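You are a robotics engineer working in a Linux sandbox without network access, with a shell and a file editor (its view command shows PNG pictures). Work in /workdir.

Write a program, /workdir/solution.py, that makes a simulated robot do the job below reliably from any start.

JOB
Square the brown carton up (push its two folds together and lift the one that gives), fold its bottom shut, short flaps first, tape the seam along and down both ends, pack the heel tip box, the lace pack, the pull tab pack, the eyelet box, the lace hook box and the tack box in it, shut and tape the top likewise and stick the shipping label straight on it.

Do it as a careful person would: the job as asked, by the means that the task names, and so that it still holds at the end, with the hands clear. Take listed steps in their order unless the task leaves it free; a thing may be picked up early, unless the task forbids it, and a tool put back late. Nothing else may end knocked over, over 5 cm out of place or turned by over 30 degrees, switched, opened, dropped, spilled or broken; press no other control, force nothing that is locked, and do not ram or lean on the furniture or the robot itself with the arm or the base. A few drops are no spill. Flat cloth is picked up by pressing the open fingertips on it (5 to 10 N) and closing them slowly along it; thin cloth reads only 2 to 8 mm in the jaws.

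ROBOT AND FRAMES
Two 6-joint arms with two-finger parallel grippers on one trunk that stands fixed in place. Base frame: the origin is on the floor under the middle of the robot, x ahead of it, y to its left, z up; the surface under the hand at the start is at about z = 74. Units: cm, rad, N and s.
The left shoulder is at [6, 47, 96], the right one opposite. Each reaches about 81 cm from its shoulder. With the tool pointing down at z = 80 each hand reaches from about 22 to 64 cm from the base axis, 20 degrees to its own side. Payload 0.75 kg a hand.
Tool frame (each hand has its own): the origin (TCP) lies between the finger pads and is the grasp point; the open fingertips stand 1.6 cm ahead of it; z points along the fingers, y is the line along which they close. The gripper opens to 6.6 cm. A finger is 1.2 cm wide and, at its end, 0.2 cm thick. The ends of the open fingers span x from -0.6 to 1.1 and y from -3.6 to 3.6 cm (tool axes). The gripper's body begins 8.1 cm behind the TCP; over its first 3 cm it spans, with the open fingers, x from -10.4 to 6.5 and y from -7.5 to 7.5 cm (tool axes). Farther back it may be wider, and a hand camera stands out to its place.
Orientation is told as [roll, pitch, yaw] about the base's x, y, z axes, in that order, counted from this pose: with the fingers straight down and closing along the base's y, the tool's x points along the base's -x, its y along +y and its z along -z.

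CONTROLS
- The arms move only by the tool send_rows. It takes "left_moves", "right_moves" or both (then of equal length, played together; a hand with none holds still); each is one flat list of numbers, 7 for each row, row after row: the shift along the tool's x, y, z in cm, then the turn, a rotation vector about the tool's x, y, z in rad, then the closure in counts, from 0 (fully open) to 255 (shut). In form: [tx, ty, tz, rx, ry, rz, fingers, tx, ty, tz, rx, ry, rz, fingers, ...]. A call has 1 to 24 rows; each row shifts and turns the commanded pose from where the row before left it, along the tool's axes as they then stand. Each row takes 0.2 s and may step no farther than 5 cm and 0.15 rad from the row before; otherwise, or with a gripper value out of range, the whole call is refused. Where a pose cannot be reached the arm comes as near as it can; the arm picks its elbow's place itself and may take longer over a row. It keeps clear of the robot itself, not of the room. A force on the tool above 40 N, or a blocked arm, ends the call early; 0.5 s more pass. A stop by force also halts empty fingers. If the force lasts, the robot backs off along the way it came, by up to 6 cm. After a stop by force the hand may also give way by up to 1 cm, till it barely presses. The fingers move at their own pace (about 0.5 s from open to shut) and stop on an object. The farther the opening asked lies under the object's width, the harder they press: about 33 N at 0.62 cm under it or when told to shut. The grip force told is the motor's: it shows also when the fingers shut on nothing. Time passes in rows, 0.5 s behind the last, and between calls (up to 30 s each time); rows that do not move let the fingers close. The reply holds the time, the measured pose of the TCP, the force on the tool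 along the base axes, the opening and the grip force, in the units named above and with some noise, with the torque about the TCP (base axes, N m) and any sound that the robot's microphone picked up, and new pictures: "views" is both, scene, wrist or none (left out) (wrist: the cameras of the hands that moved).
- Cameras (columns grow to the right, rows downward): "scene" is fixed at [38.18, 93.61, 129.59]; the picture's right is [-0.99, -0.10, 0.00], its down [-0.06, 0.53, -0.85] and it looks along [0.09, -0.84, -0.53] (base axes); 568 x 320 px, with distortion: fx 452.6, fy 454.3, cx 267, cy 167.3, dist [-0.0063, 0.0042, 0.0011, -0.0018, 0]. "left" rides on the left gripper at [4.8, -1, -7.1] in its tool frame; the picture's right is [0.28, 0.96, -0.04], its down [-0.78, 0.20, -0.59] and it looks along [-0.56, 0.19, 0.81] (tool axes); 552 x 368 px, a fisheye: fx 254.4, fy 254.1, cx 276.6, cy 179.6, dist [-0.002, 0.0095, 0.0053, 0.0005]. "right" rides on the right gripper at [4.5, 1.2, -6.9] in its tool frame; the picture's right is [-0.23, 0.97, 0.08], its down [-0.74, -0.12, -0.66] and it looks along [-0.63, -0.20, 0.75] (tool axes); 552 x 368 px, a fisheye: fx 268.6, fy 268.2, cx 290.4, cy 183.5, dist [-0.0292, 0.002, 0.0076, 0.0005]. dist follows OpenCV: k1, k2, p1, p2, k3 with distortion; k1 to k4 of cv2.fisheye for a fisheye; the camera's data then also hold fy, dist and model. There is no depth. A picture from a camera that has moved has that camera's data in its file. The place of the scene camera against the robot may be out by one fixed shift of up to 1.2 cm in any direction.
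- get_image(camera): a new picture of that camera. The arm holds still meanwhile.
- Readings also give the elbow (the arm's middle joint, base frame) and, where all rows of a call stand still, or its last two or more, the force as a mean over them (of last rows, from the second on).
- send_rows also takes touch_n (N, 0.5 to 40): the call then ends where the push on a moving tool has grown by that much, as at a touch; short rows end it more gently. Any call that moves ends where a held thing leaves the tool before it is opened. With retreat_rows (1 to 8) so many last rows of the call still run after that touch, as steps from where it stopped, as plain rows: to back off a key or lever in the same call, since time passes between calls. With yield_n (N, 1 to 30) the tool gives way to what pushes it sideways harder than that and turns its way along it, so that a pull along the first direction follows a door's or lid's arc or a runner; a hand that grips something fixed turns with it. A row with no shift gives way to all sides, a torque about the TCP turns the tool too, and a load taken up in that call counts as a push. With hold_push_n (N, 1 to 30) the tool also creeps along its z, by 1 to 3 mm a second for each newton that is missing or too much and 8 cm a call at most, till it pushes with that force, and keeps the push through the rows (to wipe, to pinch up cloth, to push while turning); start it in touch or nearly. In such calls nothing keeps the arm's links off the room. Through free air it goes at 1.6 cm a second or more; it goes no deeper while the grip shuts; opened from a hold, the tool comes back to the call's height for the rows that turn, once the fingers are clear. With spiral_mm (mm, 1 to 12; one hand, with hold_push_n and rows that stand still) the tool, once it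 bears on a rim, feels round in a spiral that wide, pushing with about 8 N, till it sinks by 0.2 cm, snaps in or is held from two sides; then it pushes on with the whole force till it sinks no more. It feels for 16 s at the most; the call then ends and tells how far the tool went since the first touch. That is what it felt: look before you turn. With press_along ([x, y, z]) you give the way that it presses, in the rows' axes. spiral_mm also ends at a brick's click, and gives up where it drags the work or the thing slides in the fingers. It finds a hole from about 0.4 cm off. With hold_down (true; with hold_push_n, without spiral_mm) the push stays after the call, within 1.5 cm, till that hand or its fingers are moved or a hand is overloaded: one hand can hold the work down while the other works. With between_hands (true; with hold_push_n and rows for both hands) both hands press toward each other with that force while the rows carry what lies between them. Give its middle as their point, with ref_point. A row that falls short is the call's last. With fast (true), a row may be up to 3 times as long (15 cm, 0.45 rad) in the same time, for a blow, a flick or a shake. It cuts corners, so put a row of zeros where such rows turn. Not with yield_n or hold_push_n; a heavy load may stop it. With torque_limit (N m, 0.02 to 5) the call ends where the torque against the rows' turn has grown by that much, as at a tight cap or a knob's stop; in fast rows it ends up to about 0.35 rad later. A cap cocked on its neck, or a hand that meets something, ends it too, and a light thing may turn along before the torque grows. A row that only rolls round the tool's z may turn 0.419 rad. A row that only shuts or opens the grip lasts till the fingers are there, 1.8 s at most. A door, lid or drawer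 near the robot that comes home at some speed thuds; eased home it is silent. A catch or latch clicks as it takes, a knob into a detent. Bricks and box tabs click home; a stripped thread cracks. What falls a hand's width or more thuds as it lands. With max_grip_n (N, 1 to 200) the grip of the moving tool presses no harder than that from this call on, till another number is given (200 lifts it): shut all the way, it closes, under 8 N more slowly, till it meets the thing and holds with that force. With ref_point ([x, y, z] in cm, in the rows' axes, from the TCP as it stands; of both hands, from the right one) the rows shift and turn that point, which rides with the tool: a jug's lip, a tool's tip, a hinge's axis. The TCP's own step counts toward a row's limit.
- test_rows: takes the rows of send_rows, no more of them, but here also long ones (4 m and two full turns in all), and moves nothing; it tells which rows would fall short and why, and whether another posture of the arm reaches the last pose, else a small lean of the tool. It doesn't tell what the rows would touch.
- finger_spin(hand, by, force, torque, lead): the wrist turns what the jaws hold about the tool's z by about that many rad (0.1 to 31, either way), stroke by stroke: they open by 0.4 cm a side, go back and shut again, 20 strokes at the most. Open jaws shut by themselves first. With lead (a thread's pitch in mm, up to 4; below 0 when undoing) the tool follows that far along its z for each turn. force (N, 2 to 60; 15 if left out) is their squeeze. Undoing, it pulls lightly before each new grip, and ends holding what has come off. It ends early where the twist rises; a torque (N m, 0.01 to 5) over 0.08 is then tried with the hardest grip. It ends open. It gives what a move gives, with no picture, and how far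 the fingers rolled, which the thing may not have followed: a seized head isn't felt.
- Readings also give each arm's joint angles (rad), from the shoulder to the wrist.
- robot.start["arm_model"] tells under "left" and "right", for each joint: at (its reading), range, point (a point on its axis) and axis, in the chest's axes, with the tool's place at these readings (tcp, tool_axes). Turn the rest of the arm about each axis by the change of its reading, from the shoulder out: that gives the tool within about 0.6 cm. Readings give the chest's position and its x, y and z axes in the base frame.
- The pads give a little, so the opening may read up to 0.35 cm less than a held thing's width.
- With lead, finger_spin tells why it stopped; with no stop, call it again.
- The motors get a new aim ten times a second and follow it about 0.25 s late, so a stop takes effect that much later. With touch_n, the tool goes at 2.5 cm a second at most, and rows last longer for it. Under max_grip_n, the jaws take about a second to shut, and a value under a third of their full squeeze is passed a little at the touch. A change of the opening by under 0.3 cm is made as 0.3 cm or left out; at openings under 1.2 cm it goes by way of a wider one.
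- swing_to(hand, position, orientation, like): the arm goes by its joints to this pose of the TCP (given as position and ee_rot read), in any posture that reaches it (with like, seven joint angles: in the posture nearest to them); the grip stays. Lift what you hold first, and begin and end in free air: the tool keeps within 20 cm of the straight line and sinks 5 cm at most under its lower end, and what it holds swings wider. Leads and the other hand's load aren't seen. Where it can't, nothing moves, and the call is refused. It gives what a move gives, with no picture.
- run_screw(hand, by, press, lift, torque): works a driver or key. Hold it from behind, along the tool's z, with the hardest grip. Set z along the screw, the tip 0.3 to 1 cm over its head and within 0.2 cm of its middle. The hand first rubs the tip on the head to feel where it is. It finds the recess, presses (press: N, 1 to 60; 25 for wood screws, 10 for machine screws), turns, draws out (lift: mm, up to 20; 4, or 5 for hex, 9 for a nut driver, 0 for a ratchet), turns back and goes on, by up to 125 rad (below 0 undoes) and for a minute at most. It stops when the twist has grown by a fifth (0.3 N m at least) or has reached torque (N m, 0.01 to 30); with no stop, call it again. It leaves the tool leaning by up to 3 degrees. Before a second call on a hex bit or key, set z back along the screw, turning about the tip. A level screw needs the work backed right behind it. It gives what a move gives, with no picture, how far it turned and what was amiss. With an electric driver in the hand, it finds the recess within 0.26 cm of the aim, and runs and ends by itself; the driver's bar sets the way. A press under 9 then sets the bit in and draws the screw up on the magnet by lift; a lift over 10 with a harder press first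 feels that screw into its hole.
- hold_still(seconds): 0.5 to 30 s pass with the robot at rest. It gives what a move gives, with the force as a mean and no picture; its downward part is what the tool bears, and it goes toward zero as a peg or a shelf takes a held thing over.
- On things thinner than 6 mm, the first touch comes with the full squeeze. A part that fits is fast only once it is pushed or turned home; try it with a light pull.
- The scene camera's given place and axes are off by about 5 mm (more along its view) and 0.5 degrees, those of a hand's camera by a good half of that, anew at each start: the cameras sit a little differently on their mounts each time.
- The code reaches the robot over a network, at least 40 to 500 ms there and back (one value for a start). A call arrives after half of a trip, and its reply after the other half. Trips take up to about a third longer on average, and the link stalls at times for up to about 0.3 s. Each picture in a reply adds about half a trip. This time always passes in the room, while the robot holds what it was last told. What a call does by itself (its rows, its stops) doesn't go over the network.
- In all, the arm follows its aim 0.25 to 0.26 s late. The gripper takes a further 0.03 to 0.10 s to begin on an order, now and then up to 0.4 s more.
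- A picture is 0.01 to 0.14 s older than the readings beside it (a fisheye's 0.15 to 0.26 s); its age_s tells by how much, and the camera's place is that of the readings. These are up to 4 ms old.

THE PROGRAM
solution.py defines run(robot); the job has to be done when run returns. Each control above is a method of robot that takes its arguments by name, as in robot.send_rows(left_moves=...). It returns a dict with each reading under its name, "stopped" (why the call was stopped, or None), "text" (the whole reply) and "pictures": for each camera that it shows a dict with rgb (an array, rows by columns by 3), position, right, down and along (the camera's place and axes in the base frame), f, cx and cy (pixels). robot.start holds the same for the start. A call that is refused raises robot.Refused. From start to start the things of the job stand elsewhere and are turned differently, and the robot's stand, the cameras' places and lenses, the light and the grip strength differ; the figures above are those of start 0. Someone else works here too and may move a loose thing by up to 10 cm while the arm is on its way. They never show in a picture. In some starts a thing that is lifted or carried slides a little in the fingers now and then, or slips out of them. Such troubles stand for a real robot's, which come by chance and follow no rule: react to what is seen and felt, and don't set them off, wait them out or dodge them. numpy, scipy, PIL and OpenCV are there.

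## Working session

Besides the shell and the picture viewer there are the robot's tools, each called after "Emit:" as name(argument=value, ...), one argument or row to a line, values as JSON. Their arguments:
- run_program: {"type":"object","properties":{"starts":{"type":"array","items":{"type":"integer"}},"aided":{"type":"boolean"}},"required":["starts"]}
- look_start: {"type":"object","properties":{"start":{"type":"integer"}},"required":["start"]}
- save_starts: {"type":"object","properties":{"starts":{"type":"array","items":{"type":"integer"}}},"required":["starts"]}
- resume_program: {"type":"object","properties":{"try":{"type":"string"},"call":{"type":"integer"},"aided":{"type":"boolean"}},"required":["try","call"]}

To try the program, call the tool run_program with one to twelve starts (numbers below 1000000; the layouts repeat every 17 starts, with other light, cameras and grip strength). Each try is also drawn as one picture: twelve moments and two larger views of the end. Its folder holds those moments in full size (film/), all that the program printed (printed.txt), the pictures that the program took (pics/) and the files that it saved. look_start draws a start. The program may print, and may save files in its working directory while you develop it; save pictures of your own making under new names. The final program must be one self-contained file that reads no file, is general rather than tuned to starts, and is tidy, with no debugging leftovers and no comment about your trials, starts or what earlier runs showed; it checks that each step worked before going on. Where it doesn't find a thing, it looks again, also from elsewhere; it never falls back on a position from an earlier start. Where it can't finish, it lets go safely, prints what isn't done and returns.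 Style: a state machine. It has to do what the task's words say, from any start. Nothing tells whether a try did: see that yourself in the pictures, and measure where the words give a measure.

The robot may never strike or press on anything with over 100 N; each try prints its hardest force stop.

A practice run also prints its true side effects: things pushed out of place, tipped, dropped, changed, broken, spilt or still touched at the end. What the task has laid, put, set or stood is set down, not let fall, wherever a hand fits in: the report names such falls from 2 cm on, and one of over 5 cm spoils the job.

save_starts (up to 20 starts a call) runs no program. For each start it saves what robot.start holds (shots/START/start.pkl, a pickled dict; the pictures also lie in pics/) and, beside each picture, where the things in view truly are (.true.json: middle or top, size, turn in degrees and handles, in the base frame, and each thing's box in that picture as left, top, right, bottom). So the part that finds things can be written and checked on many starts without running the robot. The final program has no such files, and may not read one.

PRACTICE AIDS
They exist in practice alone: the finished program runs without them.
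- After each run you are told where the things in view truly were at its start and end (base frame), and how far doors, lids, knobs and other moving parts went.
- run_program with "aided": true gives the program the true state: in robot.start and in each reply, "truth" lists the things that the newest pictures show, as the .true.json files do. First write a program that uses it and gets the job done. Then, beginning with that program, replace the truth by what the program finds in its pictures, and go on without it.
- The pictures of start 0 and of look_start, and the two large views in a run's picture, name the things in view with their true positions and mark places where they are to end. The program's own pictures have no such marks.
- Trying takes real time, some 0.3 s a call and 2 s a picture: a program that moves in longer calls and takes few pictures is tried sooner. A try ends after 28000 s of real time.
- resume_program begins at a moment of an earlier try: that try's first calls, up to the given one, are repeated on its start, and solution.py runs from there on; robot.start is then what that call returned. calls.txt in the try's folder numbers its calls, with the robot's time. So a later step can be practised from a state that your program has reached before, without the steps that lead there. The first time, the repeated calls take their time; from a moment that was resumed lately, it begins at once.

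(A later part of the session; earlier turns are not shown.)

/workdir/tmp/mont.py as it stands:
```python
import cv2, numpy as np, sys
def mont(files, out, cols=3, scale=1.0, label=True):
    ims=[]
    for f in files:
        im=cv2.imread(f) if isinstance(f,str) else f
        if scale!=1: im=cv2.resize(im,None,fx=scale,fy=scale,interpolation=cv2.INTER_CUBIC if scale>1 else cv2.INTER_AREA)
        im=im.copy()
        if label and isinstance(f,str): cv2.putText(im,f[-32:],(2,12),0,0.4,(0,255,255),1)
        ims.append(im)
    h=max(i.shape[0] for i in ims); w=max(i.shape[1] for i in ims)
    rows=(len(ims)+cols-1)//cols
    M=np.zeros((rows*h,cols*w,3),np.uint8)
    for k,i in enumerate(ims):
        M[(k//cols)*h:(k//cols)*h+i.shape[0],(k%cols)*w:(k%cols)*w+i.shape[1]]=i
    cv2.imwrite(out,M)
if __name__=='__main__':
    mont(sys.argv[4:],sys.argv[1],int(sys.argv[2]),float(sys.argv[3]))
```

View /workdir/tmp/a.png

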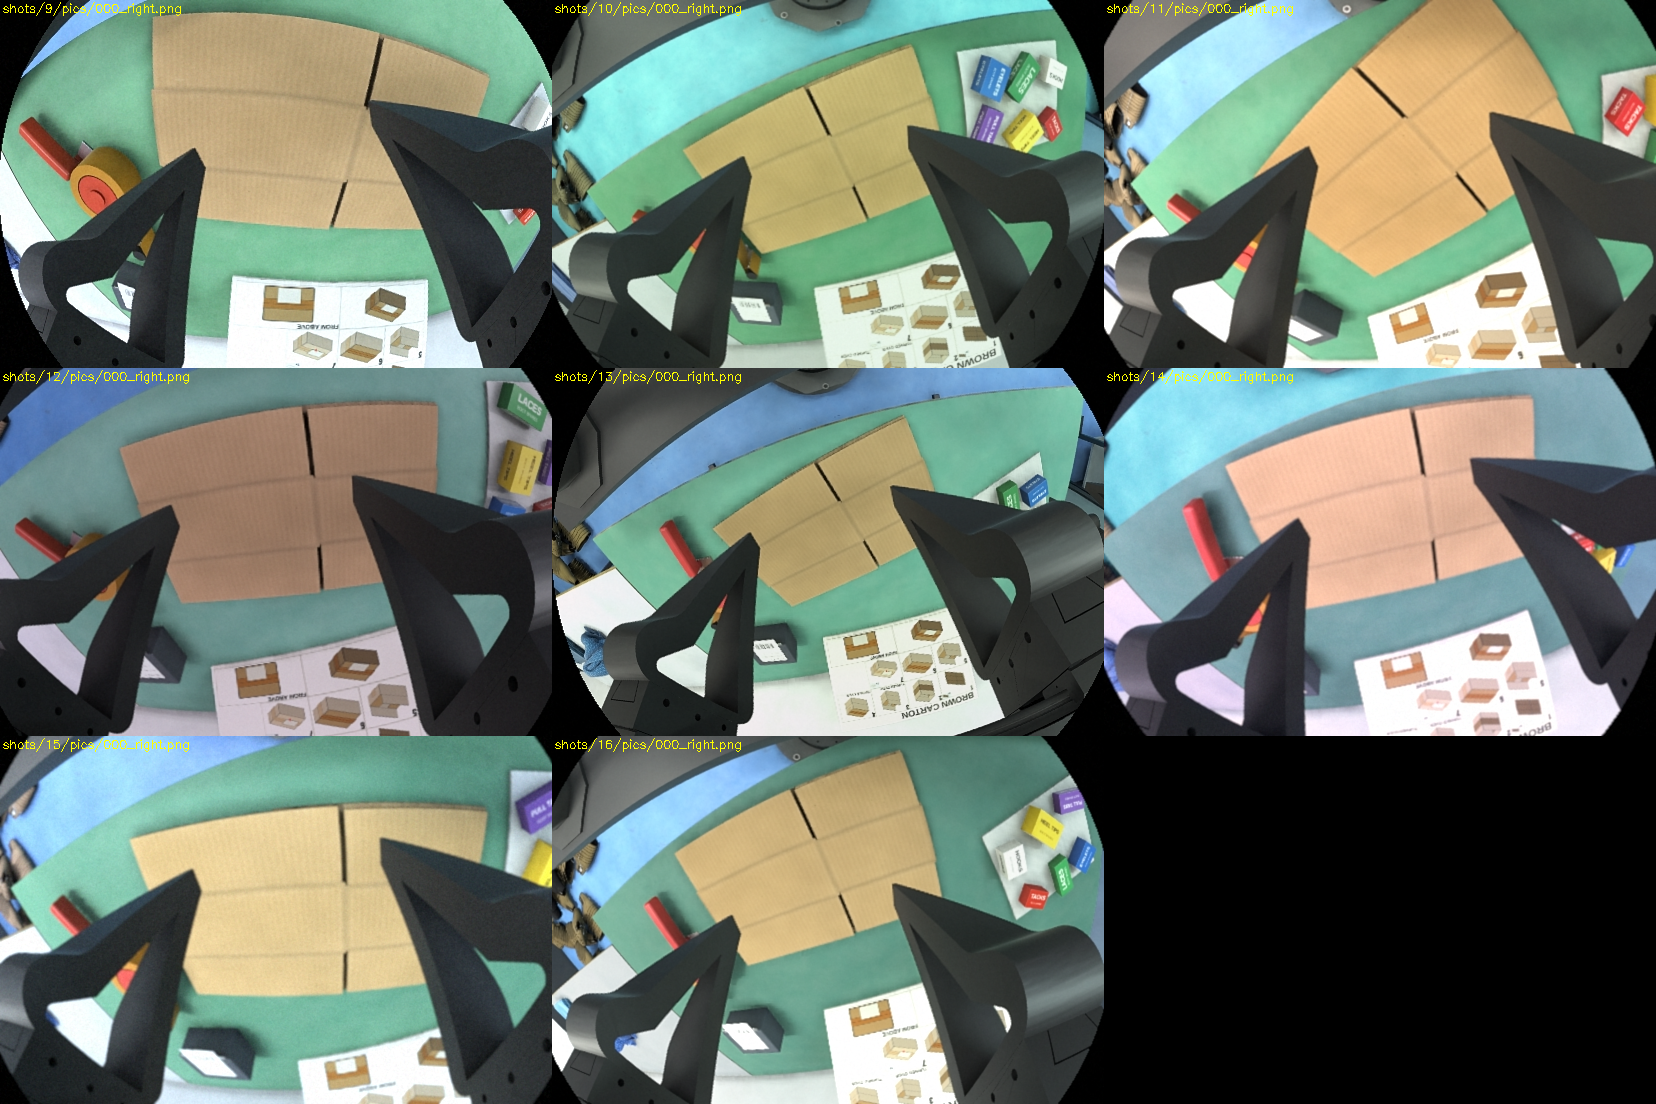

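```bash
cd /workdir; mkdir -p src exp; cat > src/a_base.py <<'E'
import math
import numpy as np
import cv2
from scipy.spatial.transform import Rotation

UP = np.array([0.0, 0.0, 1.0])
FINGERS_DOWN = np.diag([-1.0, 1.0, -1.0])
SIDES = ("left", "right")
rad = math.radians


def vec(*a):
    return np.array(a, float)


def unit(v):
    v = np.asarray(v, float)
    return v / (np.linalg.norm(v, axis=-1, keepdims=True) + 1e-12)


def norm(v):
    return float(np.linalg.norm(v))


def wrap(a, period=2 * math.pi):
    return (a + period / 2) % period - period / 2


def turn(v):
    return cv2.Rodrigues(np.asarray(v, float).reshape(3))[0]


def turn_of(R):
    return Rotation.from_matrix(R).as_rotvec()


def rx(a):
    return turn((a, 0, 0))


def ry(a):
    return turn((0, a, 0))


def rz(a):
    return turn((0, 0, a))


def axes(z, x=None, y=None):
    """Tool axes from the way the fingers point and a hint for x or y."""
    z = unit(z)
    if x is None:
        x = np.cross(y, z)
    x = unit(x - z * np.dot(x, z))
    return np.column_stack([x, np.cross(z, x), z])


class Pose:
    def __init__(self, p=(0, 0, 0), R=None):
        self.p = np.array(p, float)
        self.R = np.eye(3) if R is None else np.array(R, float)

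    def __mul__(self, other):
        return Pose(self.p + self.R @ other.p, self.R @ other.R)

    def __call__(self, *points):
        points = points[0] if len(points) == 1 else points
        return np.asarray(points, float) @ self.R.T + self.p

    def inv(self):
        return Pose(-self.R.T @ self.p, self.R.T)

    def moved(self, shift):
        return Pose(self.p + shift, self.R)

    def ahead(self, d):
        return self.moved(self.R[:, 2] * d)

    def toward(self, other, s):
        return Pose(self.p + s * (other.p - self.p), self.R @ turn(s * turn_of(self.R.T @ other.R)))

    def __repr__(self):
        return "%s z%s x%s" % (np.round(self.p, 2), np.round(self.R[:, 2], 3), np.round(self.R[:, 0], 3))


class Camera:
    """A picture with its lens and its place."""

    def __init__(self, data):
        self.rgb = np.ascontiguousarray(np.asarray(data["rgb"], np.uint8))
        self.h, self.w = self.rgb.shape[:2]
        u, _, vt = np.linalg.svd(np.column_stack([data["right"], data["down"], data["along"]]))
        self.pose = Pose(data["position"], u @ vt)
        self.f = vec(data["f"], data.get("fy", data["f"]))
        self.c = vec(data["cx"], data["cy"])
        self.k = np.r_[np.asarray(data.get("dist", ()), float), np.zeros(5)]
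        self.fisheye = data.get("model") == "fisheye"

    def pixels_of(self, q):
        k = self.k
        if self.fisheye:
            r = np.hypot(q[..., 0], q[..., 1]) + 1e-9
            t = np.arctan2(r, q[..., 2])
            s = np.minimum(t, 1.4) ** 2
            d = t * (1 + s * (k[0] + s * (k[1] + s * (k[2] + s * k[3]))))
            return q[..., :2] * (d / r)[..., None] * self.f + self.c
        z = np.maximum(q[..., 2], 1e-3)
        x, y = q[..., 0] / z, q[..., 1] / z
        s = np.minimum(x * x + y * y, 2.0)
        g = 1 + s * (k[0] + s * (k[1] + s * k[4]))
        u = x * g + 2 * k[2] * x * y + k[3] * (s + 2 * x * x)
        v = y * g + k[2] * (s + 2 * y * y) + 2 * k[3] * x * y
        return np.stack([u, v], -1) * self.f + self.c

    def project(self, points):
        return self.pixels_of((np.asarray(points, float) - self.pose.p) @ self.pose.R)

    def rays(self, pixels):
        m = (np.asarray(pixels, float) - self.c) / self.f
        k = self.k
        if self.fisheye:
            d = np.linalg.norm(m, axis=-1) + 1e-9
            t = d.copy()
            for _ in range(8):
                s = np.minimum(t, 1.4) ** 2
                t = d / (1 + s * (k[0] + s * (k[1] + s * (k[2] + s * k[3]))))
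            q = np.concatenate([m * (np.sin(t) / d)[..., None], np.cos(t)[..., None]], -1)
        else:
            q = np.concatenate([m, np.ones_like(m[..., :1])], -1)
            for _ in range(5):
                q[..., :2] += m - (self.pixels_of(q) - self.c) / self.f
        return unit(q) @ self.pose.R.T

    def on_level(self, pixels, z):
        d = self.rays(pixels)
        return self.pose.p + d * ((z - self.pose.p[2]) / np.minimum(d[..., 2:], -1e-3))


class Linkage:
    """Joint angles of one arm for a tool pose."""
    UPPER, FORE, HAND, CRANK = 30.58, 30.0, 19.97, 0.196

    def __init__(self, side, shoulder):
        self.sign = 1.0 if side == "right" else -1.0
        self.shoulder = np.array(shoulder, float)
        self.low = vec(-3.054, -1.815, 0.035, -3.054, -1.833, -3.054)
        self.high = vec(3.054, 1.222, 3.107, 3.054, 2.199, 3.054)

    def wrist(self, pose):
        return pose.p - self.HAND * pose.R[:, 2]

    def stretch(self, pose):
        return norm(self.wrist(pose) - self.shoulder)

    def postures(self, pose):
        w = self.wrist(pose) - self.shoulder
        d = min(norm(w), self.UPPER + self.FORE - 1e-6)
        az = math.atan2(w[1], w[0])
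        line = math.atan2(math.hypot(w[0], w[1]), w[2])
        upper = line - math.acos(min(1, (self.UPPER ** 2 + d * d - self.FORE ** 2) / (2 * self.UPPER * d)))
        fore = line + math.acos(min(1, (self.FORE ** 2 + d * d - self.UPPER ** 2) / (2 * self.FORE * d)))
        m = (rz(az) @ ry(fore)).T @ pose.R
        bend = math.acos(max(-1, min(1, m[2, 2])))
        roll, spin = math.atan2(m[1, 2], m[0, 2]), math.atan2(m[2, 1], -m[2, 0])
        s, lift = self.sign, upper - self.CRANK
        return [vec(s * az, lift, fore - lift, s * roll, bend, s * spin),
                vec(s * az, lift, fore - lift, s * wrap(roll + math.pi), -bend, s * wrap(spin + math.pi))]

    def frames(self, q):
        s = self.sign
        a = rz(s * q[0])
        elbow = self.shoulder + a @ ry(q[1] + self.CRANK) @ UP * self.UPPER
        f = a @ ry(q[1] + q[2])
        wrist = elbow + f @ UP * self.FORE
        R = f @ rz(s * q[3]) @ ry(q[4]) @ rz(s * q[5])
        return elbow, wrist, Pose(wrist + R[:, 2] * self.HAND, R)


def pose_read(reply, side):
    roll, pitch, yaw = reply[side + "_ee_rot"]
    return Pose(reply[side + "_position"], rz(yaw) @ ry(pitch) @ rx(roll) @ FINGERS_DOWN)


def joints_read(reply, side):
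    return np.delete(np.array(reply[side + "_joint angles"], float), 2)
E
cat > exp/dev.py <<'E'

np.set_printoptions(suppress=True, precision=2, linewidth=200)
import time, pickle
class Dev:
    def __init__(s, robot, cmd=None, grip=None):
        s.robot=robot; s.last=robot.start; s.n=0
        s.cmd={k:pose_read(s.last,k) for k in SIDES}
        if cmd:
            for k,(p,r) in cmd.items(): s.cmd[k]=Pose(p,turn(r))
        s.grip=grip or {k:0 for k in SIDES}
        s.link={'left':Linkage('left',(6,47,96)),'right':Linkage('right',(6,-47,96))}
        s.T={}; s.note(s.last); s.log=[]
    def note(s,r):
        s.last=r
        tr=r.get('truth')
        if tr:
            if isinstance(tr,dict): tr=tr.get('things',tr)
            s.fresh={}
            for t in tr: s.T[t['name']]=t; s.fresh[t['name']]=t
    def state(s):
        print('STATE call',s.n,'cmd=',{k:(np.round(v.p,3).tolist(),np.round(turn_of(v.R),5).tolist()) for k,v in s.cmd.items()},', grip=',s.grip)
    def at(s,k): return pose_read(s.last,k)
    def show(s,tag,sides=SIDES):
        r=s.last
        for k in sides:
            m=s.at(k)
            print(f"#{s.n} {tag} t={r['t']:.1f} {k[0]} p{m.p} e{m.p-s.cmd[k].p} er{np.degrees(turn_of(m.R@s.cmd[k].R.T)).round(1)} F{r[k+'_contact_force']} w{r[k+'_width']} g{r[k+'_grip_force']} q{joints_read(r,k)}", r['stopped'] or '')
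        for l in r['text'].split('\n'):
            if not l.startswith(('t:','left_','right_','chest','truth','pictures')): print('   TXT',l[:200])
    def rows(s,k,way,step,turn_step,counts=None):
        out=[];cur=s.cmd[k];g=s.grip[k]
        for i,w in enumerate(way):
            if isinstance(w,tuple): w,g=w
            if w is None: w=cur
            n=counts[i]
            for j in range(n): out.append((cur.toward(w,(j+1)/n),g))
            cur=w
        return out
    def go(s,left=None,right=None,step=3.0,tstep=0.14,tag='',hold=0,quiet=False,**kw):
        ways={k:(w if isinstance(w,list) else [w]) for k,w in (('left',left),('right',right)) if w is not None}
        N=max(len(w) for w in ways.values())
        for k in ways: ways[k]=ways[k]+[None]*(N-len(ways[k])+hold)
        N+=hold
        counts=[1]*N
        for k,way in ways.items():
            cur=s.cmd[k]
            for i,w in enumerate(way):
                if isinstance(w,tuple): w=w[0]
                if w is None: continue
                counts[i]=max(counts[i],math.ceil(norm(w.p-cur.p)/step-1e-6),math.ceil(norm(turn_of(cur.R.T@w.R))/tstep-1e-6)); cur=w
                if s.link[k].stretch(w)>60.2: print('   WARN reach',k,tag,i,round(s.link[k].stretch(w),1))
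        seq={k:s.rows(k,w,step,tstep,counts) for k,w in ways.items()}
        n=sum(counts); views=kw.pop('views',None)
        for a in range(0,n,24):
            args={}
            for k in seq:
                cur=s.cmd[k]; fl=[]
                for p,g in seq[k][a:a+24]:
                    d=cur.inv()*p; fl+=[*map(float,d.p),*map(float,turn_of(d.R)),float(g)]; cur=p
                args[k+'_moves']=fl; s.cmd[k]=cur; s.grip[k]=g
            if views and a+24>=n: args['views']=views
            r=s.robot.send_rows(**args,**kw); s.n+=1; s.note(r)
            s.log.append((s.n,tag,{k:(v.p,v.R) for k,v in s.cmd.items()},{k:v for k,v in r.items()}))
            if r['stopped']:
                s.show(tag+' STOP',list(seq))
                for k in seq: s.cmd[k]=s.at(k)
                return r
        if not quiet: s.show(tag,list(seq))
        return r
    def fix(s,left=None,right=None,n=1,**kw):
        for _ in range(n):
            a={}
            for k,w in (('left',left),('right',right)):
                if w is None: continue
                m=s.at(k); c=s.cmd[k]
                a[k]=Pose(c.p+w.p-m.p,w.R@m.R.T@c.R)
            r=s.go(**a,tag='fix',**kw)
        return r
    def pic(s,*cams,tag=''):
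        for c in cams:
            r=s.robot.get_image(camera=c); s.n+=1
            old=s.last; s.note(r)
            if 'left_position' not in r: s.last={**old,**r}
            s.log.append((s.n,tag,{k:(v.p,v.R) for k,v in s.cmd.items()},{k:v for k,v in s.last.items()}))
        return Camera(r['pictures'][c])
    def truth(s,tag='',full=False):
        T=getattr(s,'fresh',{})
        c=T.get('brown carton')
        if full:
            for t in T.values(): print('   ',{k:v for k,v in t.items() if k!='box'})
        print('  TRUE',tag,(c['centre'],c['yaw'],c['tilt']) if c else None,' '.join(''.join(w[0] for w in n.split()[2:])+'=%g'%t['now'] for n,t in sorted(T.items()) if 'now' in t))
    def save(s):
        s.state(); pickle.dump(s.log,open('log.pkl','wb'))
def aim(az,dip,spin=0):
    """fingers point to azimuth az, dip below level; spin about the fingers (deg)"""
    return rz(rad(az))@ry(rad(90+dip))@rz(rad(spin))
E
cat > mk.sh <<'E'
#!/bin/bash
cd /workdir; cat src/a_base.py exp/dev.py "$@" > solution.py; python3 -c "import ast;ast.parse(open('solution.py').read())"
E
chmod +x mk.sh
cat > exp/e1.py <<'E'
def run(robot):
    d=Dev(robot); t0=time.time()
    print(type(robot.start.get('truth')), str(robot.start.get('truth'))[:300]); print([a for a in dir(robot) if not a.startswith('_')])
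    d.show('start')
    for i in range(3): d.go(left=[None],right=[None],tag='zero')
    print(time.time()-t0)
    d.go(right=Pose((42,-34,95),aim(0,90)),left=Pose((58,12,95),aim(-20,25,180)),tag='a'); print(time.time()-t0)
    d.go(left=[None],right=[None],tag='zero')
    r=robot.get_image(camera='right'); print(r.keys(), r['text'][:1500]); print(time.time()-t0)
    d.pic('left','scene')
    d.go(right=Pose((54,-32,89),aim(0,120)),tag='b'); d.pic('right')
    d.go(right=Pose((56,-30,84),aim(0,110)),tag='b'); d.pic('right')
    d.go(right=Pose((52,-32,84),aim(-90,100)),tag='b'); d.pic('right')
    d.go(right=Pose((52,-26,82),aim(-90,90)),tag='b'); d.pic('right','scene')
    print(time.time()-t0)
    print(robot.test_rows(right_moves=[0,0,-10,0,0,0,0,40,0,0,0,0,0,0])['text'])
    d.save()
E
./mk.sh exp/e1.py; python3 - <<'E'
import sys,pickle; sys.path.insert(0,'/workdir')
from solution import *
for s in range(0,17,3):
    st=pickle.load(open(f'/workdir/shots/{s}/start.pkl','rb'))
    for k in SIDES:
        L=Linkage(k,np.array(st['chest position'])+st['arm_model'][k]['point'][1])
        print(L.shoulder,L.postures(pose_read(st,k))[0]-joints_read(st,k), L.frames(joints_read(st,k))[2].p-pose_read(st,k).p, (pose_read(st,k).inv()*Camera(st['pictures'][k]).pose))
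E
```

```text
[ 6.01 47.   96.  ] [ 0. -0.  0.  0. -0. -0.] [ 0.01  0.04 -0.02] [ 4.78 -1.01 -7.  ] z[-0.56  0.2   0.81] x[ 0.28  0.96 -0.04]
[  6.01 -47.    96.  ] [-0.  0.  0.  0.  0.  0.] [0.01 0.02 0.03] [ 4.47  1.13 -6.78] z[-0.63 -0.2   0.75] x[-0.23  0.97  0.08]
[ 5.99 47.   96.  ] [ 0.  0. -0.  0. -0.  0.] [-0.02  0.03  0.01] [ 4.98 -1.33 -6.71] z[-0.52  0.19  0.83] x[ 0.32  0.95 -0.01]
[  5.99 -47.    96.  ] [-0.  0. -0.  0.  0.  0.] [-0.02 -0.01  0.04] [ 4.73  1.45 -6.96] z[-0.62 -0.22  0.75] x[-0.25  0.96  0.08]
[ 6.01 47.   96.01] [ 0.  0.  0. -0.  0.  0.] [0.03 0.02 0.02] [ 5.32 -1.65 -6.81] z[-0.49  0.18  0.85] x[ 0.34  0.94 -0.  ]
[  6.01 -47.    96.01] [ 0. -0.  0. -0. -0. -0.] [ 0.    0.01 -0.03] [ 4.71  1.07 -6.85] z[-0.51 -0.2   0.84] x[-0.24  0.97  0.08]
[ 6.   47.   95.99] [-0. -0. -0. -0. -0.  0.] [-0.05  0.01 -0.08] [ 5.04 -1.94 -6.84] z[-0.61  0.16  0.77] x[0.26 0.96 0.01]
[  6.   -47.    95.99] [ 0. -0. -0. -0.  0.  0.] [-0.01 -0.   -0.05] [ 4.8   1.48 -6.97] z[-0.59 -0.17  0.79] x[-0.28  0.96 -0.  ]
[ 6.01 47.01 96.  ] [ 0. -0.  0. -0. -0.  0.] [0.01 0.03 0.02] [ 5.05 -0.82 -7.17] z[-0.6   0.11  0.8 ] x[0.27 0.96 0.07]
[  6.01 -46.99  96.  ] [ 0. -0.  0. -0. -0.  0.] [ 0.02 -0.03  0.01] [ 4.54  1.69 -6.98] z[-0.58 -0.15  0.8 ] x[-0.18  0.98  0.06]
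[ 5.99 47.   95.99] [-0.  0. -0. -0. -0.  0.] [-0.05  0.01 -0.04] [ 5.22 -1.05 -6.76] z[-0.57  0.14  0.81] x[ 0.17  0.98 -0.05]
[  5.99 -47.    95.99] [ 0. -0.  0. -0. -0.  0.] [ 0.02 -0.01 -0.01] [ 5.08  1.2  -7.17] z[-0.59 -0.16  0.79] x[-0.2   0.98  0.05]
```

Emit:
run_program(
  starts=[0],
  aided=true,
)

```text
start 0: the program ran to its end; ended at 16 s after 18 calls; force stops 0; side effects: none; picture: runs/003_start0/film.png
truly, at the start (base frame, cm): brown carton middle [41.6, 9.6, 74.2], turned -88.0 degrees; heel tip box middle [66.9, 41.7, 76.5], turned 143.0 degrees; brown carton inside top [37.1, 9.5, 82.9], turned -88.0 degrees; lace pack middle [59.4, 33.4, 75.9], turned 64.0 degrees; pull tab pack middle [72.6, 34.2, 75.8], turned 44.0 degrees; eyelet box middle [52.0, 36.4, 76.2], turned 74.0 degrees; lace hook box middle [63.9, 26.4, 76.2], turned 145.0 degrees; tack box middle [59.4, 44.3, 76.1], turned 78.0 degrees; shipping label middle [62.0, -42.8, 81.6], turned -89.0 degrees; brown carton back bottom flap middle [32.7, -7.7, 75.2], turned to 0.0 degrees (shut 90.0, open 0.0); brown carton front bottom flap middle [32.2, 9.3, 74.2], turned to 0.0 degrees (shut 90.0, open 0.0); brown carton left bottom flap middle [32.5, 12.8, 74.9], turned to 0.0 degrees (shut 90.0, open 0.0); brown carton back wall middle [42.1, -7.4, 75.2], turned to 178.0 degrees (shut 90.0, open 0.0); brown carton left wall middle [41.5, 13.1, 74.9], turned to 2.0 degrees (shut 90.0, open 0.0); brown carton back top flap middle [51.5, -7.1, 75.2], turned to 0.0 degrees (shut 90.0, open 0.0); brown carton front top flap middle [51.0, 9.9, 74.2], turned to 0.0 degrees (shut 90.0, open 0.0)
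truly, at the end (base frame, cm): brown carton middle [41.6, 9.6, 74.2], turned -88.0 degrees; heel tip box middle [66.9, 41.7, 76.5], turned 143.0 degrees; brown carton inside top [37.1, 9.5, 82.9], turned -88.0 degrees; lace pack middle [59.4, 33.4, 75.9], turned 64.0 degrees; pull tab pack middle [72.6, 34.2, 75.8], turned 44.0 degrees; eyelet box middle [52.0, 36.4, 76.2], turned 74.0 degrees; lace hook box middle [63.9, 26.4, 76.2], turned 145.0 degrees; tack box middle [59.4, 44.3, 76.1], turned 78.0 degrees; shipping label middle [62.0, -42.8, 81.6], turned -89.0 degrees; brown carton back top flap middle [51.5, -7.1, 75.2], turned to 0.0 degrees (shut 90.0, open 0.0); red tape gun middle [39.4, -33.4, 76.9], turned -7.0 degrees; brown carton back wall middle [42.1, -7.4, 75.2], turned to 178.0 degrees (shut 90.0, open 0.0); brown carton left top flap middle [50.5, 13.4, 74.9], turned to 0.0 degrees (shut 90.0, open 0.0); brown carton front top flap middle [51.0, 9.9, 74.2], turned to 0.0 degrees (shut 90.0, open 0.0); brown carton back bottom flap middle [32.7, -7.7, 75.2], turned to 0.0 degrees (shut 90.0, open 0.0); brown carton left wall middle [41.5, 13.1, 74.9], turned to 2.0 degrees (shut 90.0, open 0.0)
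truly, parts that move: brown carton back bottom flap turns from 90 (shut) to 0 (open) degrees: 0 at the start, 0 to 0 on the way, 0 at the end; brown carton front bottom flap turns from 90 (shut) to 0 (open) degrees: 0 at the start, 0 to 0 on the way, 0 at the end; brown carton left bottom flap turns from 90 (shut) to 0 (open) degrees: 0 at the start, 0 to 0 on the way, 0 at the end; brown carton back wall turns from 90 (shut) to 0 (open) degrees: 178 at the start, 178 to 178 on the way, 178 at the end; brown carton left wall turns from 90 (shut) to 0 (open) degrees: 2 at the start, 2 to 2 on the way, 2 at the end; brown carton back top flap turns from 90 (shut) to 0 (open) degrees: 0 at the start, 0 to 0 on the way, 0 at the end; brown carton front top flap turns from 90 (shut) to 0 (open) degrees: 0 at the start, 0 to 0 on the way, 0 at the end; brown carton left top flap turns from 90 (shut) to 0 (open) degrees: 0 at the start, 0 to 0 on the way, 0 at the end
  1.1 ] 
   TXT left joints allow a turn about the tool's z of: [3.142, -2.793]
   TXT right joints allow a turn about the tool's z of: [1.92, -4.014]
1.2567481994628906
#4 a t=6.8 l p[54.86 16.7  96.19] e[-3.14  4.7   1.19] er[ 14.   -2.3 -21.3] F[-10.3, 9.1, 2.0] w6.6 g0.0 q[0.53 0.32 1.84 2.47 0.09 0.37] 
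#4 a t=6.8 r p[ 40.01 -29.28  95.17] e[-1.99  4.72  0.17] er[-0.3  1.4 -0.1] F[12.8, 7.0, 1.5] w6.6 g0.1 q[0.48 0.15 1.75 0.01 1.27 0.47] 
   TXT left hand out of reach, approached as far as the arm can: row 18 (row 18: the arm can't take that pose from this posture; short by 0.5 cm and 0.035 rad)
   TXT left joints allow a turn about the tool's z of: [3.491, -2.793]
   TXT right joints allow a turn about the tool's z of: [2.443, -3.491]
3.3873960971832275
#5 zero t=7.5 l p[54.89 16.72 96.21] e[-3.11  4.72  1.21] er[ 13.7  -2.2 -21. ] F[-10.6, 10.2, 3.1] w6.6 g0.1 q[0.53 0.32 1.84 2.49 0.09 0.36] 
#5 zero t=7.5 r p[ 40.02 -29.29  95.15] e[-1.98  4.71  0.15] er[-0.3  1.4 -0.1] F[12.9, 7.2, 1.8] w6.6 g0.1 q[0.48 0.15 1.75 0.01 1.27 0.47] 
   TXT left joints allow a turn about the tool's z of: [3.491, -2.793]
   TXT right joints allow a turn about the tool's z of: [2.443, -3.491]
dict_keys(['stopped', 'text', 'taken', 'truth', 'pictures']) taken
4.898162364959717
   WARN reach right b 0 60.8
#8 b t=9.6 r p[ 52.05 -27.23  90.02] e[-1.95  4.77  1.02] er[ 0.8 -0.1  0.1] F[-18.8, -5.8, -1.2] w6.6 g0.1 q[0.34 1.11 0.34 0.21 2.17 0.41] 
   TXT right joints allow a turn about the tool's z of: [0.0, 0.0]
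#10 b t=10.8 r p[ 53.57 -25.58  83.16] e[-2.43  4.42 -0.84] er[-0.1  3.1 -0.2] F[23.7, 8.4, -4.3] w6.6 g0.0 q[0.37 1.11 0.54 0.15 1.87 0.39] 
   TXT right joints allow a turn about the tool's z of: [2.618, -3.316]
#12 b t=13.9 r p[ 49.89 -27.27  83.61] e[-2.11  4.73 -0.39] er[ 0.3  2.  -0.1] F[16.6, 5.0, -3.9] w6.6 g0.0 q[0.35 0.57 1.51 0.21 1.04 1.81] 
   TXT right joints allow a turn about the tool's z of: [1.222, -4.887]
#14 b t=15.2 r p[ 50.08 -21.12  83.09] e[-1.92  4.88  1.09] er[ 0.9 -0.1 -0.1] F[-15.1, -8.8, -1.1] w6.6 g0.1 q[0.53 0.68 1.31 0.01 1.13 2.09] 
   TXT right joints allow a turn about the tool's z of: [0.873, -5.061]
13.491721868515015
right hand would fall short: row 2 (row 2: the arm is stretched; short by 27.5 cm and 0.0 rad; no clear posture reaches the last pose from here)
STATE call 16 cmd= {'left': ([58.0, 12.0, 95.0], [2.46488, -0.43462, 1.5703]), 'right': ([52.0, -26.0, 82.0], [2.22144, 2.22144, -0.0])} , grip= {'left': 0, 'right': 0}
```

```bash
cd /workdir; ls runs/003_start0 runs/003_start0/pics; head -c 1500 runs/003_start0/printed.txt; cut -c1-150 runs/003_start0/calls.txt; python3 tmp/mont.py tmp/a.png 2 1.6 $(ls runs/003_start0/pics/*{right,left}.png | grep -v 000_)
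```

```text
runs/003_start0:
calls.txt
film
film.png
log.pkl
pics
printed.txt
solution.py

runs/003_start0/pics:
000_left.json
000_left.png
000_right.json
000_right.png
000_scene.json
000_scene.png
007_right.json
007_right.png
008_left.json
008_left.png
009_scene.json
009_scene.png
011_right.json
011_right.png
013_right.json
013_right.png
016_right.json
016_right.png
018_right.json
018_right.png
019_scene.json
019_scene.png
<class 'list'> [{'name': 'brown carton', 'centre': [41.6, 9.6, 74.2], 'size': [24.0, 10.1, 0.4], 'yaw': -88.0, 'tilt': 0, 'foot_top_z': [74.0, 74.4]}, {'name': 'heel tip box', 'centre': [66.9, 41.7, 76.5], 'size': [7.4, 5.3, 3.7], 'yaw': 143.0, 'tilt': 0, 'foot_top_z': [74.6, 78.3]}, {'name': 'brown carton inside'
['Refused', 'start']
#0 start t=0.0 l p[ 38.7  40.3 103.4] e[0. 0. 0.] er[0. 0. 0.] F[-0.3, -0.2, -0.5] w6.6 g0.0 q[ 0.2  -0.07  1.74 -0.    1.48  0.2 ] 
#0 start t=0.0 r p[ 28.94  -1.6  101.03] e[0. 0. 0.] er[0. 0. 0.] F[-0.6, 0.1, -1.2] w6.6 g0.0 q[1.1  0.57 0.89 0.   1.69 1.1 ] 
#1 zero t=0.8 l p[ 38.7   40.28 103.4 ] e[ 0.   -0.02  0.  ] er[-0.1  0.   0. ] F[1.5, -1.0, 2.4] w6.6 g0.0 q[ 0.2  -0.07  1.74  0.    1.48  0.2 ] 
#1 zero t=0.8 r p[ 28.99  -1.62 101.03] e[ 0.05 -0.02  0.  ] er[-0.1 -0.2  0. ] F[-1.2, -3.9, -2.7] w6.6 g0.1 q[ 1.1   0.57  0.9  -0.    1.69  1.1 ] 
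   TXT left joints allow a turn about the tool's z of: [3.142, -2.793]
   TXT right joints allow a turn about the tool's z of: [1.92, -4.014]
#2 zero t=1.6 l p[ 38.7   40.28 103.4 ] e[ 0.   -0.02  0.  ] er[-0.1  0.   0. ] F[3.3, -2.2, 2.7] w6.6 g0.1 q[ 0.2  -0.07  1.74  0.    1.48  0.2 ] 
#2 zero t=1.6 r p[ 28.99  -1.62 101.03] e[ 0.05 -0.02  0.  ] er[-0.1 -0.2  0. ] F[-1.6, -4.6, -3.2] w6.6 g0.1 q[ 1.1   0.57  0.9  -0.    1.69  1.1 ] 
   TXT left joints allow a turn about the tool's z of: [3.142, -2.793]
   TXT right joints allow a turn about the tool's z of: [1.92, -4.014]
#3 zero t=2.4 l p[ 381 0.8 s send_rows
2 1.6 s send_rows
3 2.4 s send_rows
4 6.8 s send_rows
5 7.5 s send_rows
6 7.6 s get_image
7 7.8 s get_image
8 7.9 s get_image
9 9.6 s send_rows
10 9.7 s get_image
11 10.8 s send_rows
12 10.8 s get_image
13 13.9 s send_rows
14 13.9 s get_image
15 15.2 s send_rows
16 15.3 s get_image
17 15.4 s get_image
18 15.5 s test_rows
```

View /workdir/tmp/a.png

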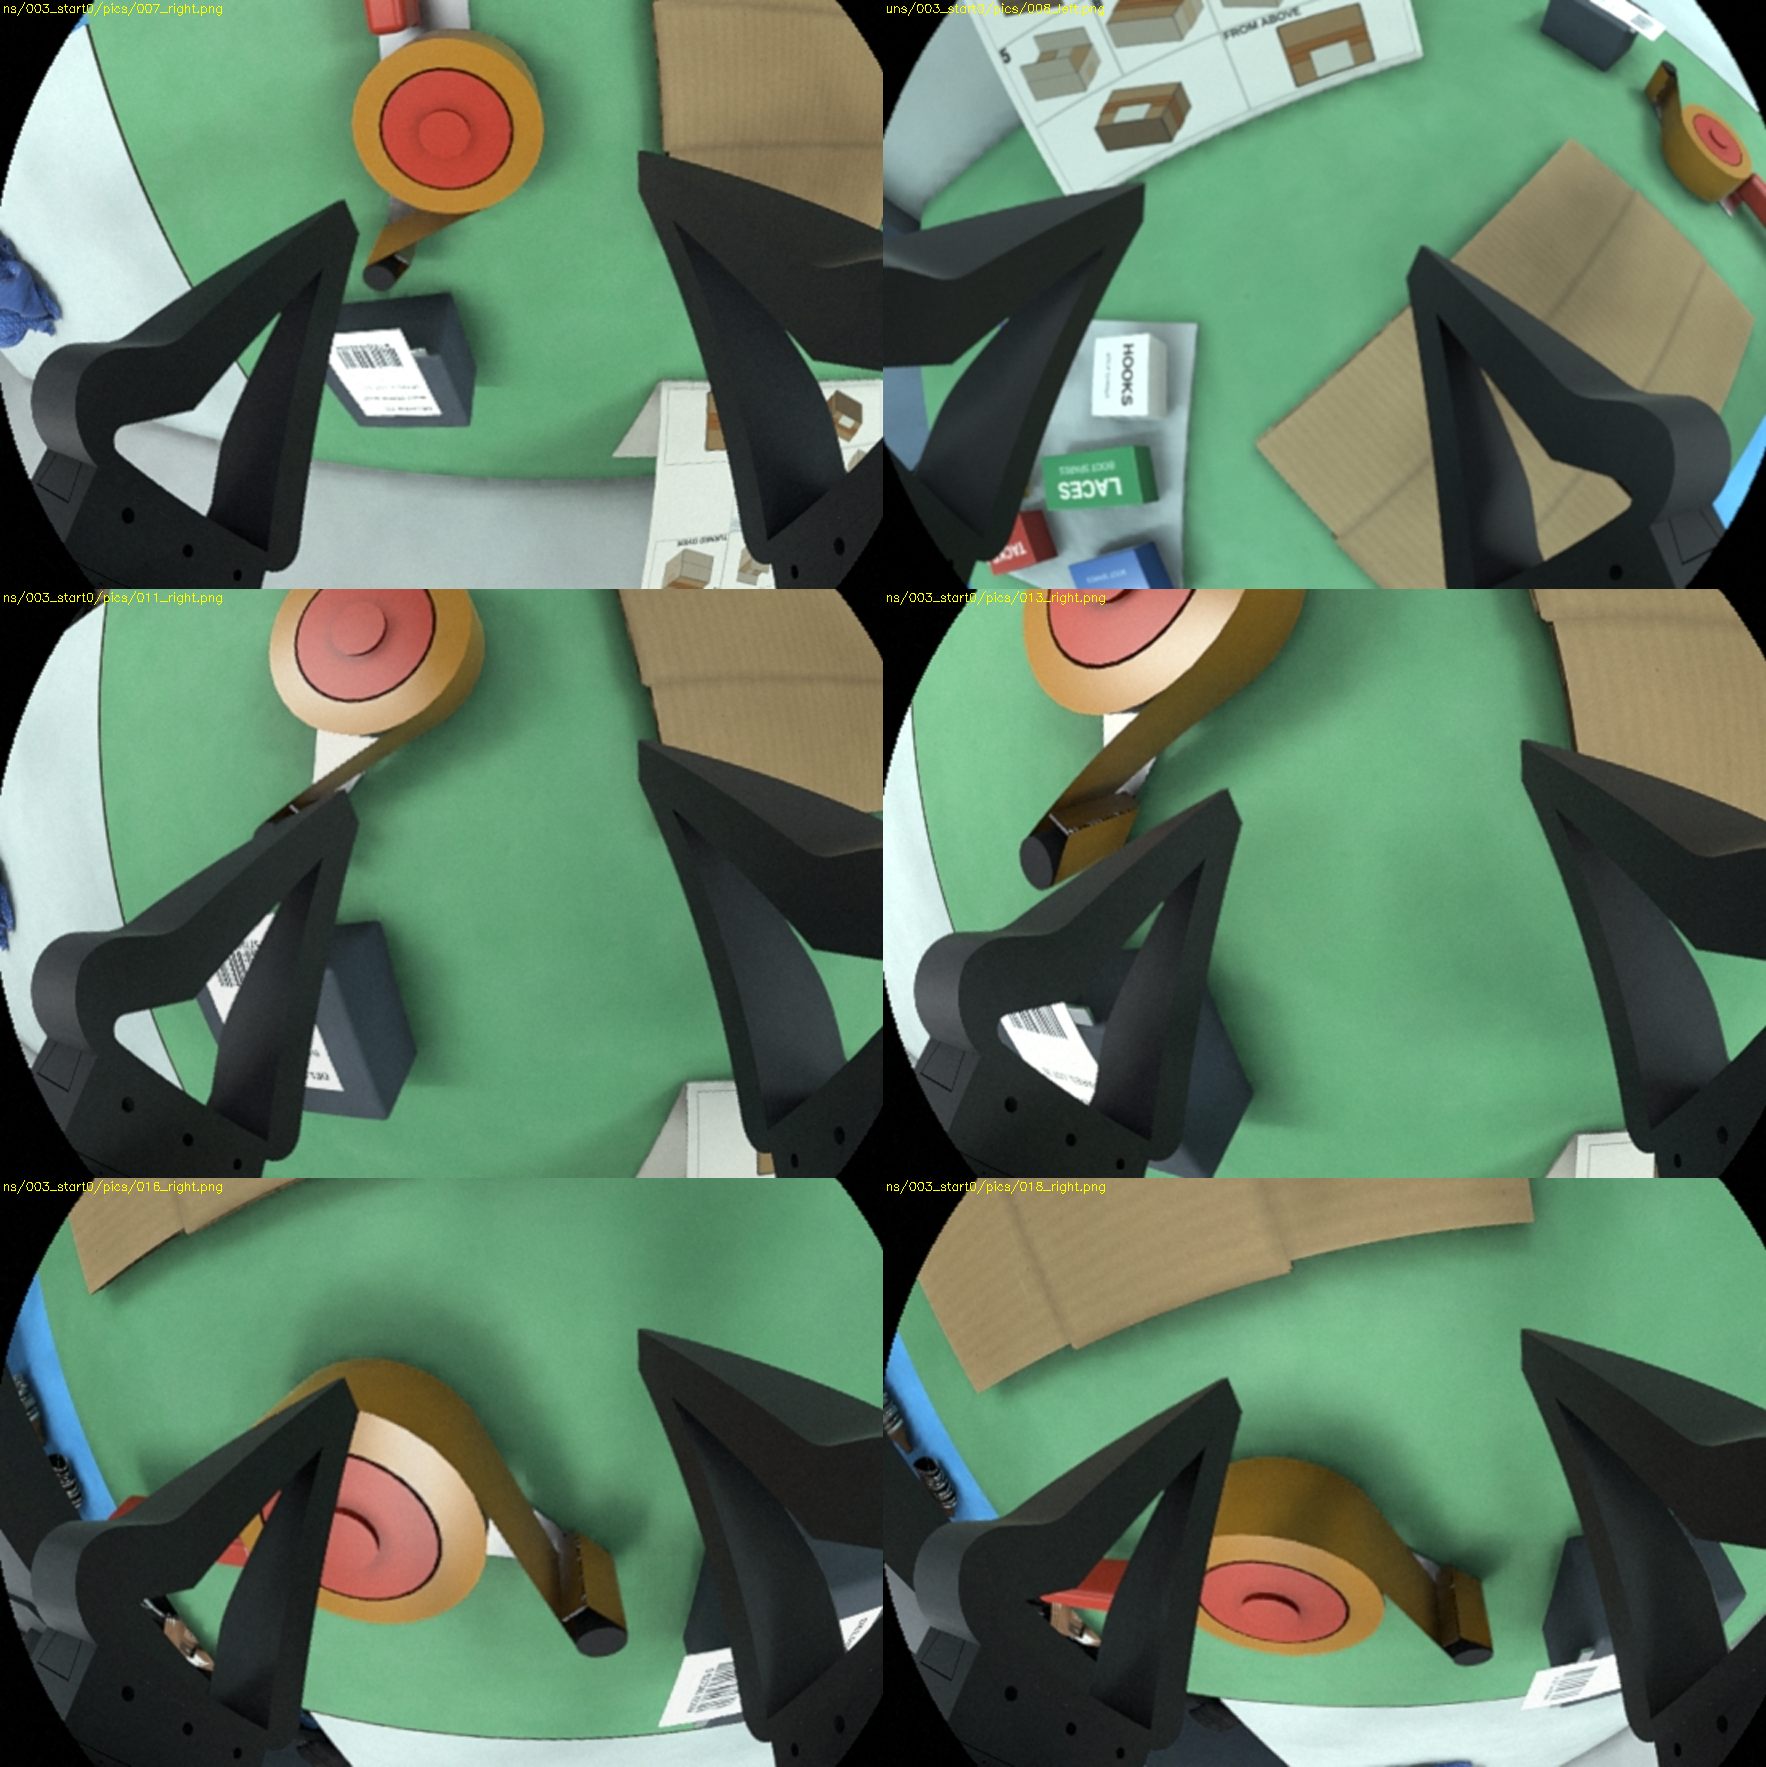

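```bash
cd /workdir; python3 - <<'E'
import re
s=open('exp/dev.py').read()
s=s.replace("import time, pickle\n","""import time, pickle, builtins
def print(*a):
    with open('out.txt','a') as f: builtins.print(*a,file=f)
if __name__!='solution' or not __import__('os').path.exists('/workdir/mk.sh') or True: pass
""").replace("if __name__!='solution' or not __import__('os').path.exists('/workdir/mk.sh') or True: pass\n","")
s=s.replace("if not l.startswith(('t:','left_','right_','chest','truth','pictures')):","if not l.startswith(('t:','left_','right_','chest','truth','pictures')) and 'joints allow' not in l:")
s=s.replace("            if r['stopped']:\n","            if r['stopped'] or 'out of reach' in r['text']:\n")
s=s.replace("    def fix(s,","""    def jway(s,k,goal,branch=None,start=None):
        L=s.link[k]; qm=joints_read(s.last,k)
        def near(pose,ref,branch=None):
            c=L.postures(pose)
            if branch is not None: c=[c[branch]]
            return min(c,key=lambda q:np.abs(q-ref).sum()+100*np.any((q<L.low)|(q>L.high)))
        q0=near(s.cmd[k],qm); way=[]
        for g in (goal if isinstance(goal,list) else [goal]):
            q1=near(g,q0,branch)
            if np.any((q1<L.low)|(q1>L.high)) or L.stretch(g)>60.3: print('   WARN limits',k,q1,L.stretch(g))
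            N=200; P=[L.frames(q0+(q1-q0)*i/N)[2] for i in range(N+1)]; cur=P[0]
            for i in range(1,N+1):
                if i==N or norm(P[i+1].p-cur.p)>3 or norm(turn_of(cur.R.T@P[i+1].R))>0.14 or (i%max(1,int(N*0.3/max(1e-3,np.abs(q1-q0).max())))==0 and abs((q0+(q1-q0)*i/N)[4])<0.4): cur=P[i]; way.append(cur)
            q0=q1
        return way
    def jgo(s,left=None,right=None,branch=None,**kw):
        return s.go(**{k:s.jway(k,w,branch) for k,w in (('left',left),('right',right)) if w is not None},**kw)
    def fix(s,""")
open('exp/dev.py','w').write(s)
E
cat > exp/e2.py <<'E'
def campose(d,k,pos,target,spinhint):
    mount=pose_read(d.robot.start,k).inv()*Camera(d.robot.start['pictures'][k]).pose
    # put the target in the free upper middle of the picture
    look=unit(vec(-0.85,0,0.55))
    A=axes(look,x=vec(0,0,1)); B=axes(vec(*target)-vec(*pos),x=vec(*spinhint))
    R=B@A.T
    return Pose(vec(*pos)-R@mount.p,R)
def run(robot):
    d=Dev(robot)
    d.jgo(right=campose(d,'right',(42,-33.5,110),(42,-33.5,74),(0,1,0)),left=campose(d,'left',(62,8,108),(82,6,85),(0,0,-1)),tag='a'); d.go(left=[None]*2,right=[None]*2)
    d.pic('left','scene','right'); d.truth(full=True)
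    d.jgo(right=campose(d,'right',(52,-35,92),(52,-35,74),(0,1,0)),left=campose(d,'left',(70,10,104),(84,10,90),(0,0,-1)),tag='a'); d.go(left=[None]*2,right=[None]*2)
    d.pic('left','right')
    d.jgo(right=campose(d,'right',(43,-33.5,96),(43,-33.5,74),(0,1,0)),left=campose(d,'left',(68,2,104),(84,0,90),(0,0,-1)),tag='a'); d.go(left=[None]*2,right=[None]*2)
    d.pic('left','right')
    d.save()
E
./mk.sh exp/e2.py
cat > last.sh <<'E'
#!/bin/bash
# usage: last.sh  -> prints newest run dir
ls -d /workdir/runs/* | sort -V | tail -${1:-1}
E
chmod +x last.sh
```

```text
(no output)
```

Emit:
run_program(
  starts=[0],
  aided=true,
)

```text
start 0: the program ran to its end; ended at 11 s after 13 calls; force stops 0; side effects: none; picture: runs/004_start0/film.png
truly, at the start (base frame, cm): brown carton middle [41.6, 9.6, 74.2], turned -88.0 degrees; heel tip box middle [66.9, 41.7, 76.5], turned 143.0 degrees; brown carton inside top [37.1, 9.5, 82.9], turned -88.0 degrees; lace pack middle [59.4, 33.4, 75.9], turned 64.0 degrees; pull tab pack middle [72.6, 34.2, 75.8], turned 44.0 degrees; eyelet box middle [52.0, 36.4, 76.2], turned 74.0 degrees; lace hook box middle [63.9, 26.4, 76.2], turned 145.0 degrees; tack box middle [59.4, 44.3, 76.1], turned 78.0 degrees; shipping label middle [62.0, -42.8, 81.6], turned -89.0 degrees; brown carton back bottom flap middle [32.7, -7.7, 75.2], turned to 0.0 degrees (shut 90.0, open 0.0); brown carton front bottom flap middle [32.2, 9.3, 74.2], turned to 0.0 degrees (shut 90.0, open 0.0); brown carton left bottom flap middle [32.5, 12.8, 74.9], turned to 0.0 degrees (shut 90.0, open 0.0); brown carton back wall middle [42.1, -7.4, 75.2], turned to 178.0 degrees (shut 90.0, open 0.0); brown carton left wall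 middle [41.5, 13.1, 74.9], turned to 2.0 degrees (shut 90.0, open 0.0); brown carton back top flap middle [51.5, -7.1, 75.2], turned to 0.0 degrees (shut 90.0, open 0.0); brown carton front top flap middle [51.0, 9.9, 74.2], turned to 0.0 degrees (shut 90.0, open 0.0)
truly, at the end (base frame, cm): brown carton middle [41.6, 9.6, 74.2], turned -88.0 degrees; heel tip box middle [66.9, 41.7, 76.5], turned 143.0 degrees; brown carton inside top [37.1, 9.5, 82.9], turned -88.0 degrees; lace pack middle [59.4, 33.4, 75.9], turned 64.0 degrees; pull tab pack middle [72.6, 34.2, 75.8], turned 44.0 degrees; eyelet box middle [52.0, 36.4, 76.2], turned 74.0 degrees; lace hook box middle [63.9, 26.4, 76.2], turned 145.0 degrees; tack box middle [59.4, 44.3, 76.1], turned 78.0 degrees; shipping label middle [62.0, -42.8, 81.6], turned -89.0 degrees; red tape gun middle [39.4, -33.4, 76.9], turned -7.0 degrees; brown carton left top flap middle [50.5, 13.4, 74.9], turned to 0.0 degrees (shut 90.0, open 0.0); brown carton front top flap middle [51.0, 9.9, 74.2], turned to 0.0 degrees (shut 90.0, open 0.0); brown carton left wall middle [41.5, 13.1, 74.9], turned to 2.0 degrees (shut 90.0, open 0.0); brown carton right wall middle [42.2, -10.9, 74.5], turned to 2.0 degrees (shut 90.0, open 0.0); brown carton right bottom flap middle [33.2, -11.2, 74.5], turned to -0.0 degrees (shut 90.0, open 0.0); brown carton left bottom flap middle [32.5, 12.8, 74.9], turned to 0.0 degrees (shut 90.0, open 0.0)
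truly, parts that move: brown carton back bottom flap turns from 90 (shut) to 0 (open) degrees: 0 at the start, 0 to 0 on the way, 0 at the end; brown carton front bottom flap turns from 90 (shut) to 0 (open) degrees: 0 at the start, 0 to 0 on the way, 0 at the end; brown carton left bottom flap turns from 90 (shut) to 0 (open) degrees: 0 at the start, 0 to 0 on the way, 0 at the end; brown carton back wall turns from 90 (shut) to 0 (open) degrees: 178 at the start, 178 to 178 on the way, 178 at the end; brown carton left wall turns from 90 (shut) to 0 (open) degrees: 2 at the start, 2 to 2 on the way, 2 at the end; brown carton back top flap turns from 90 (shut) to 0 (open) degrees: 0 at the start, 0 to 0 on the way, 0 at the end; brown carton front top flap turns from 90 (shut) to 0 (open) degrees: 0 at the start, 0 to 0 on the way, 0 at the end; brown carton left top flap turns from 90 (shut) to 0 (open) degrees: 0 at the start, 0 to 0 on the way, 0 at the end
```

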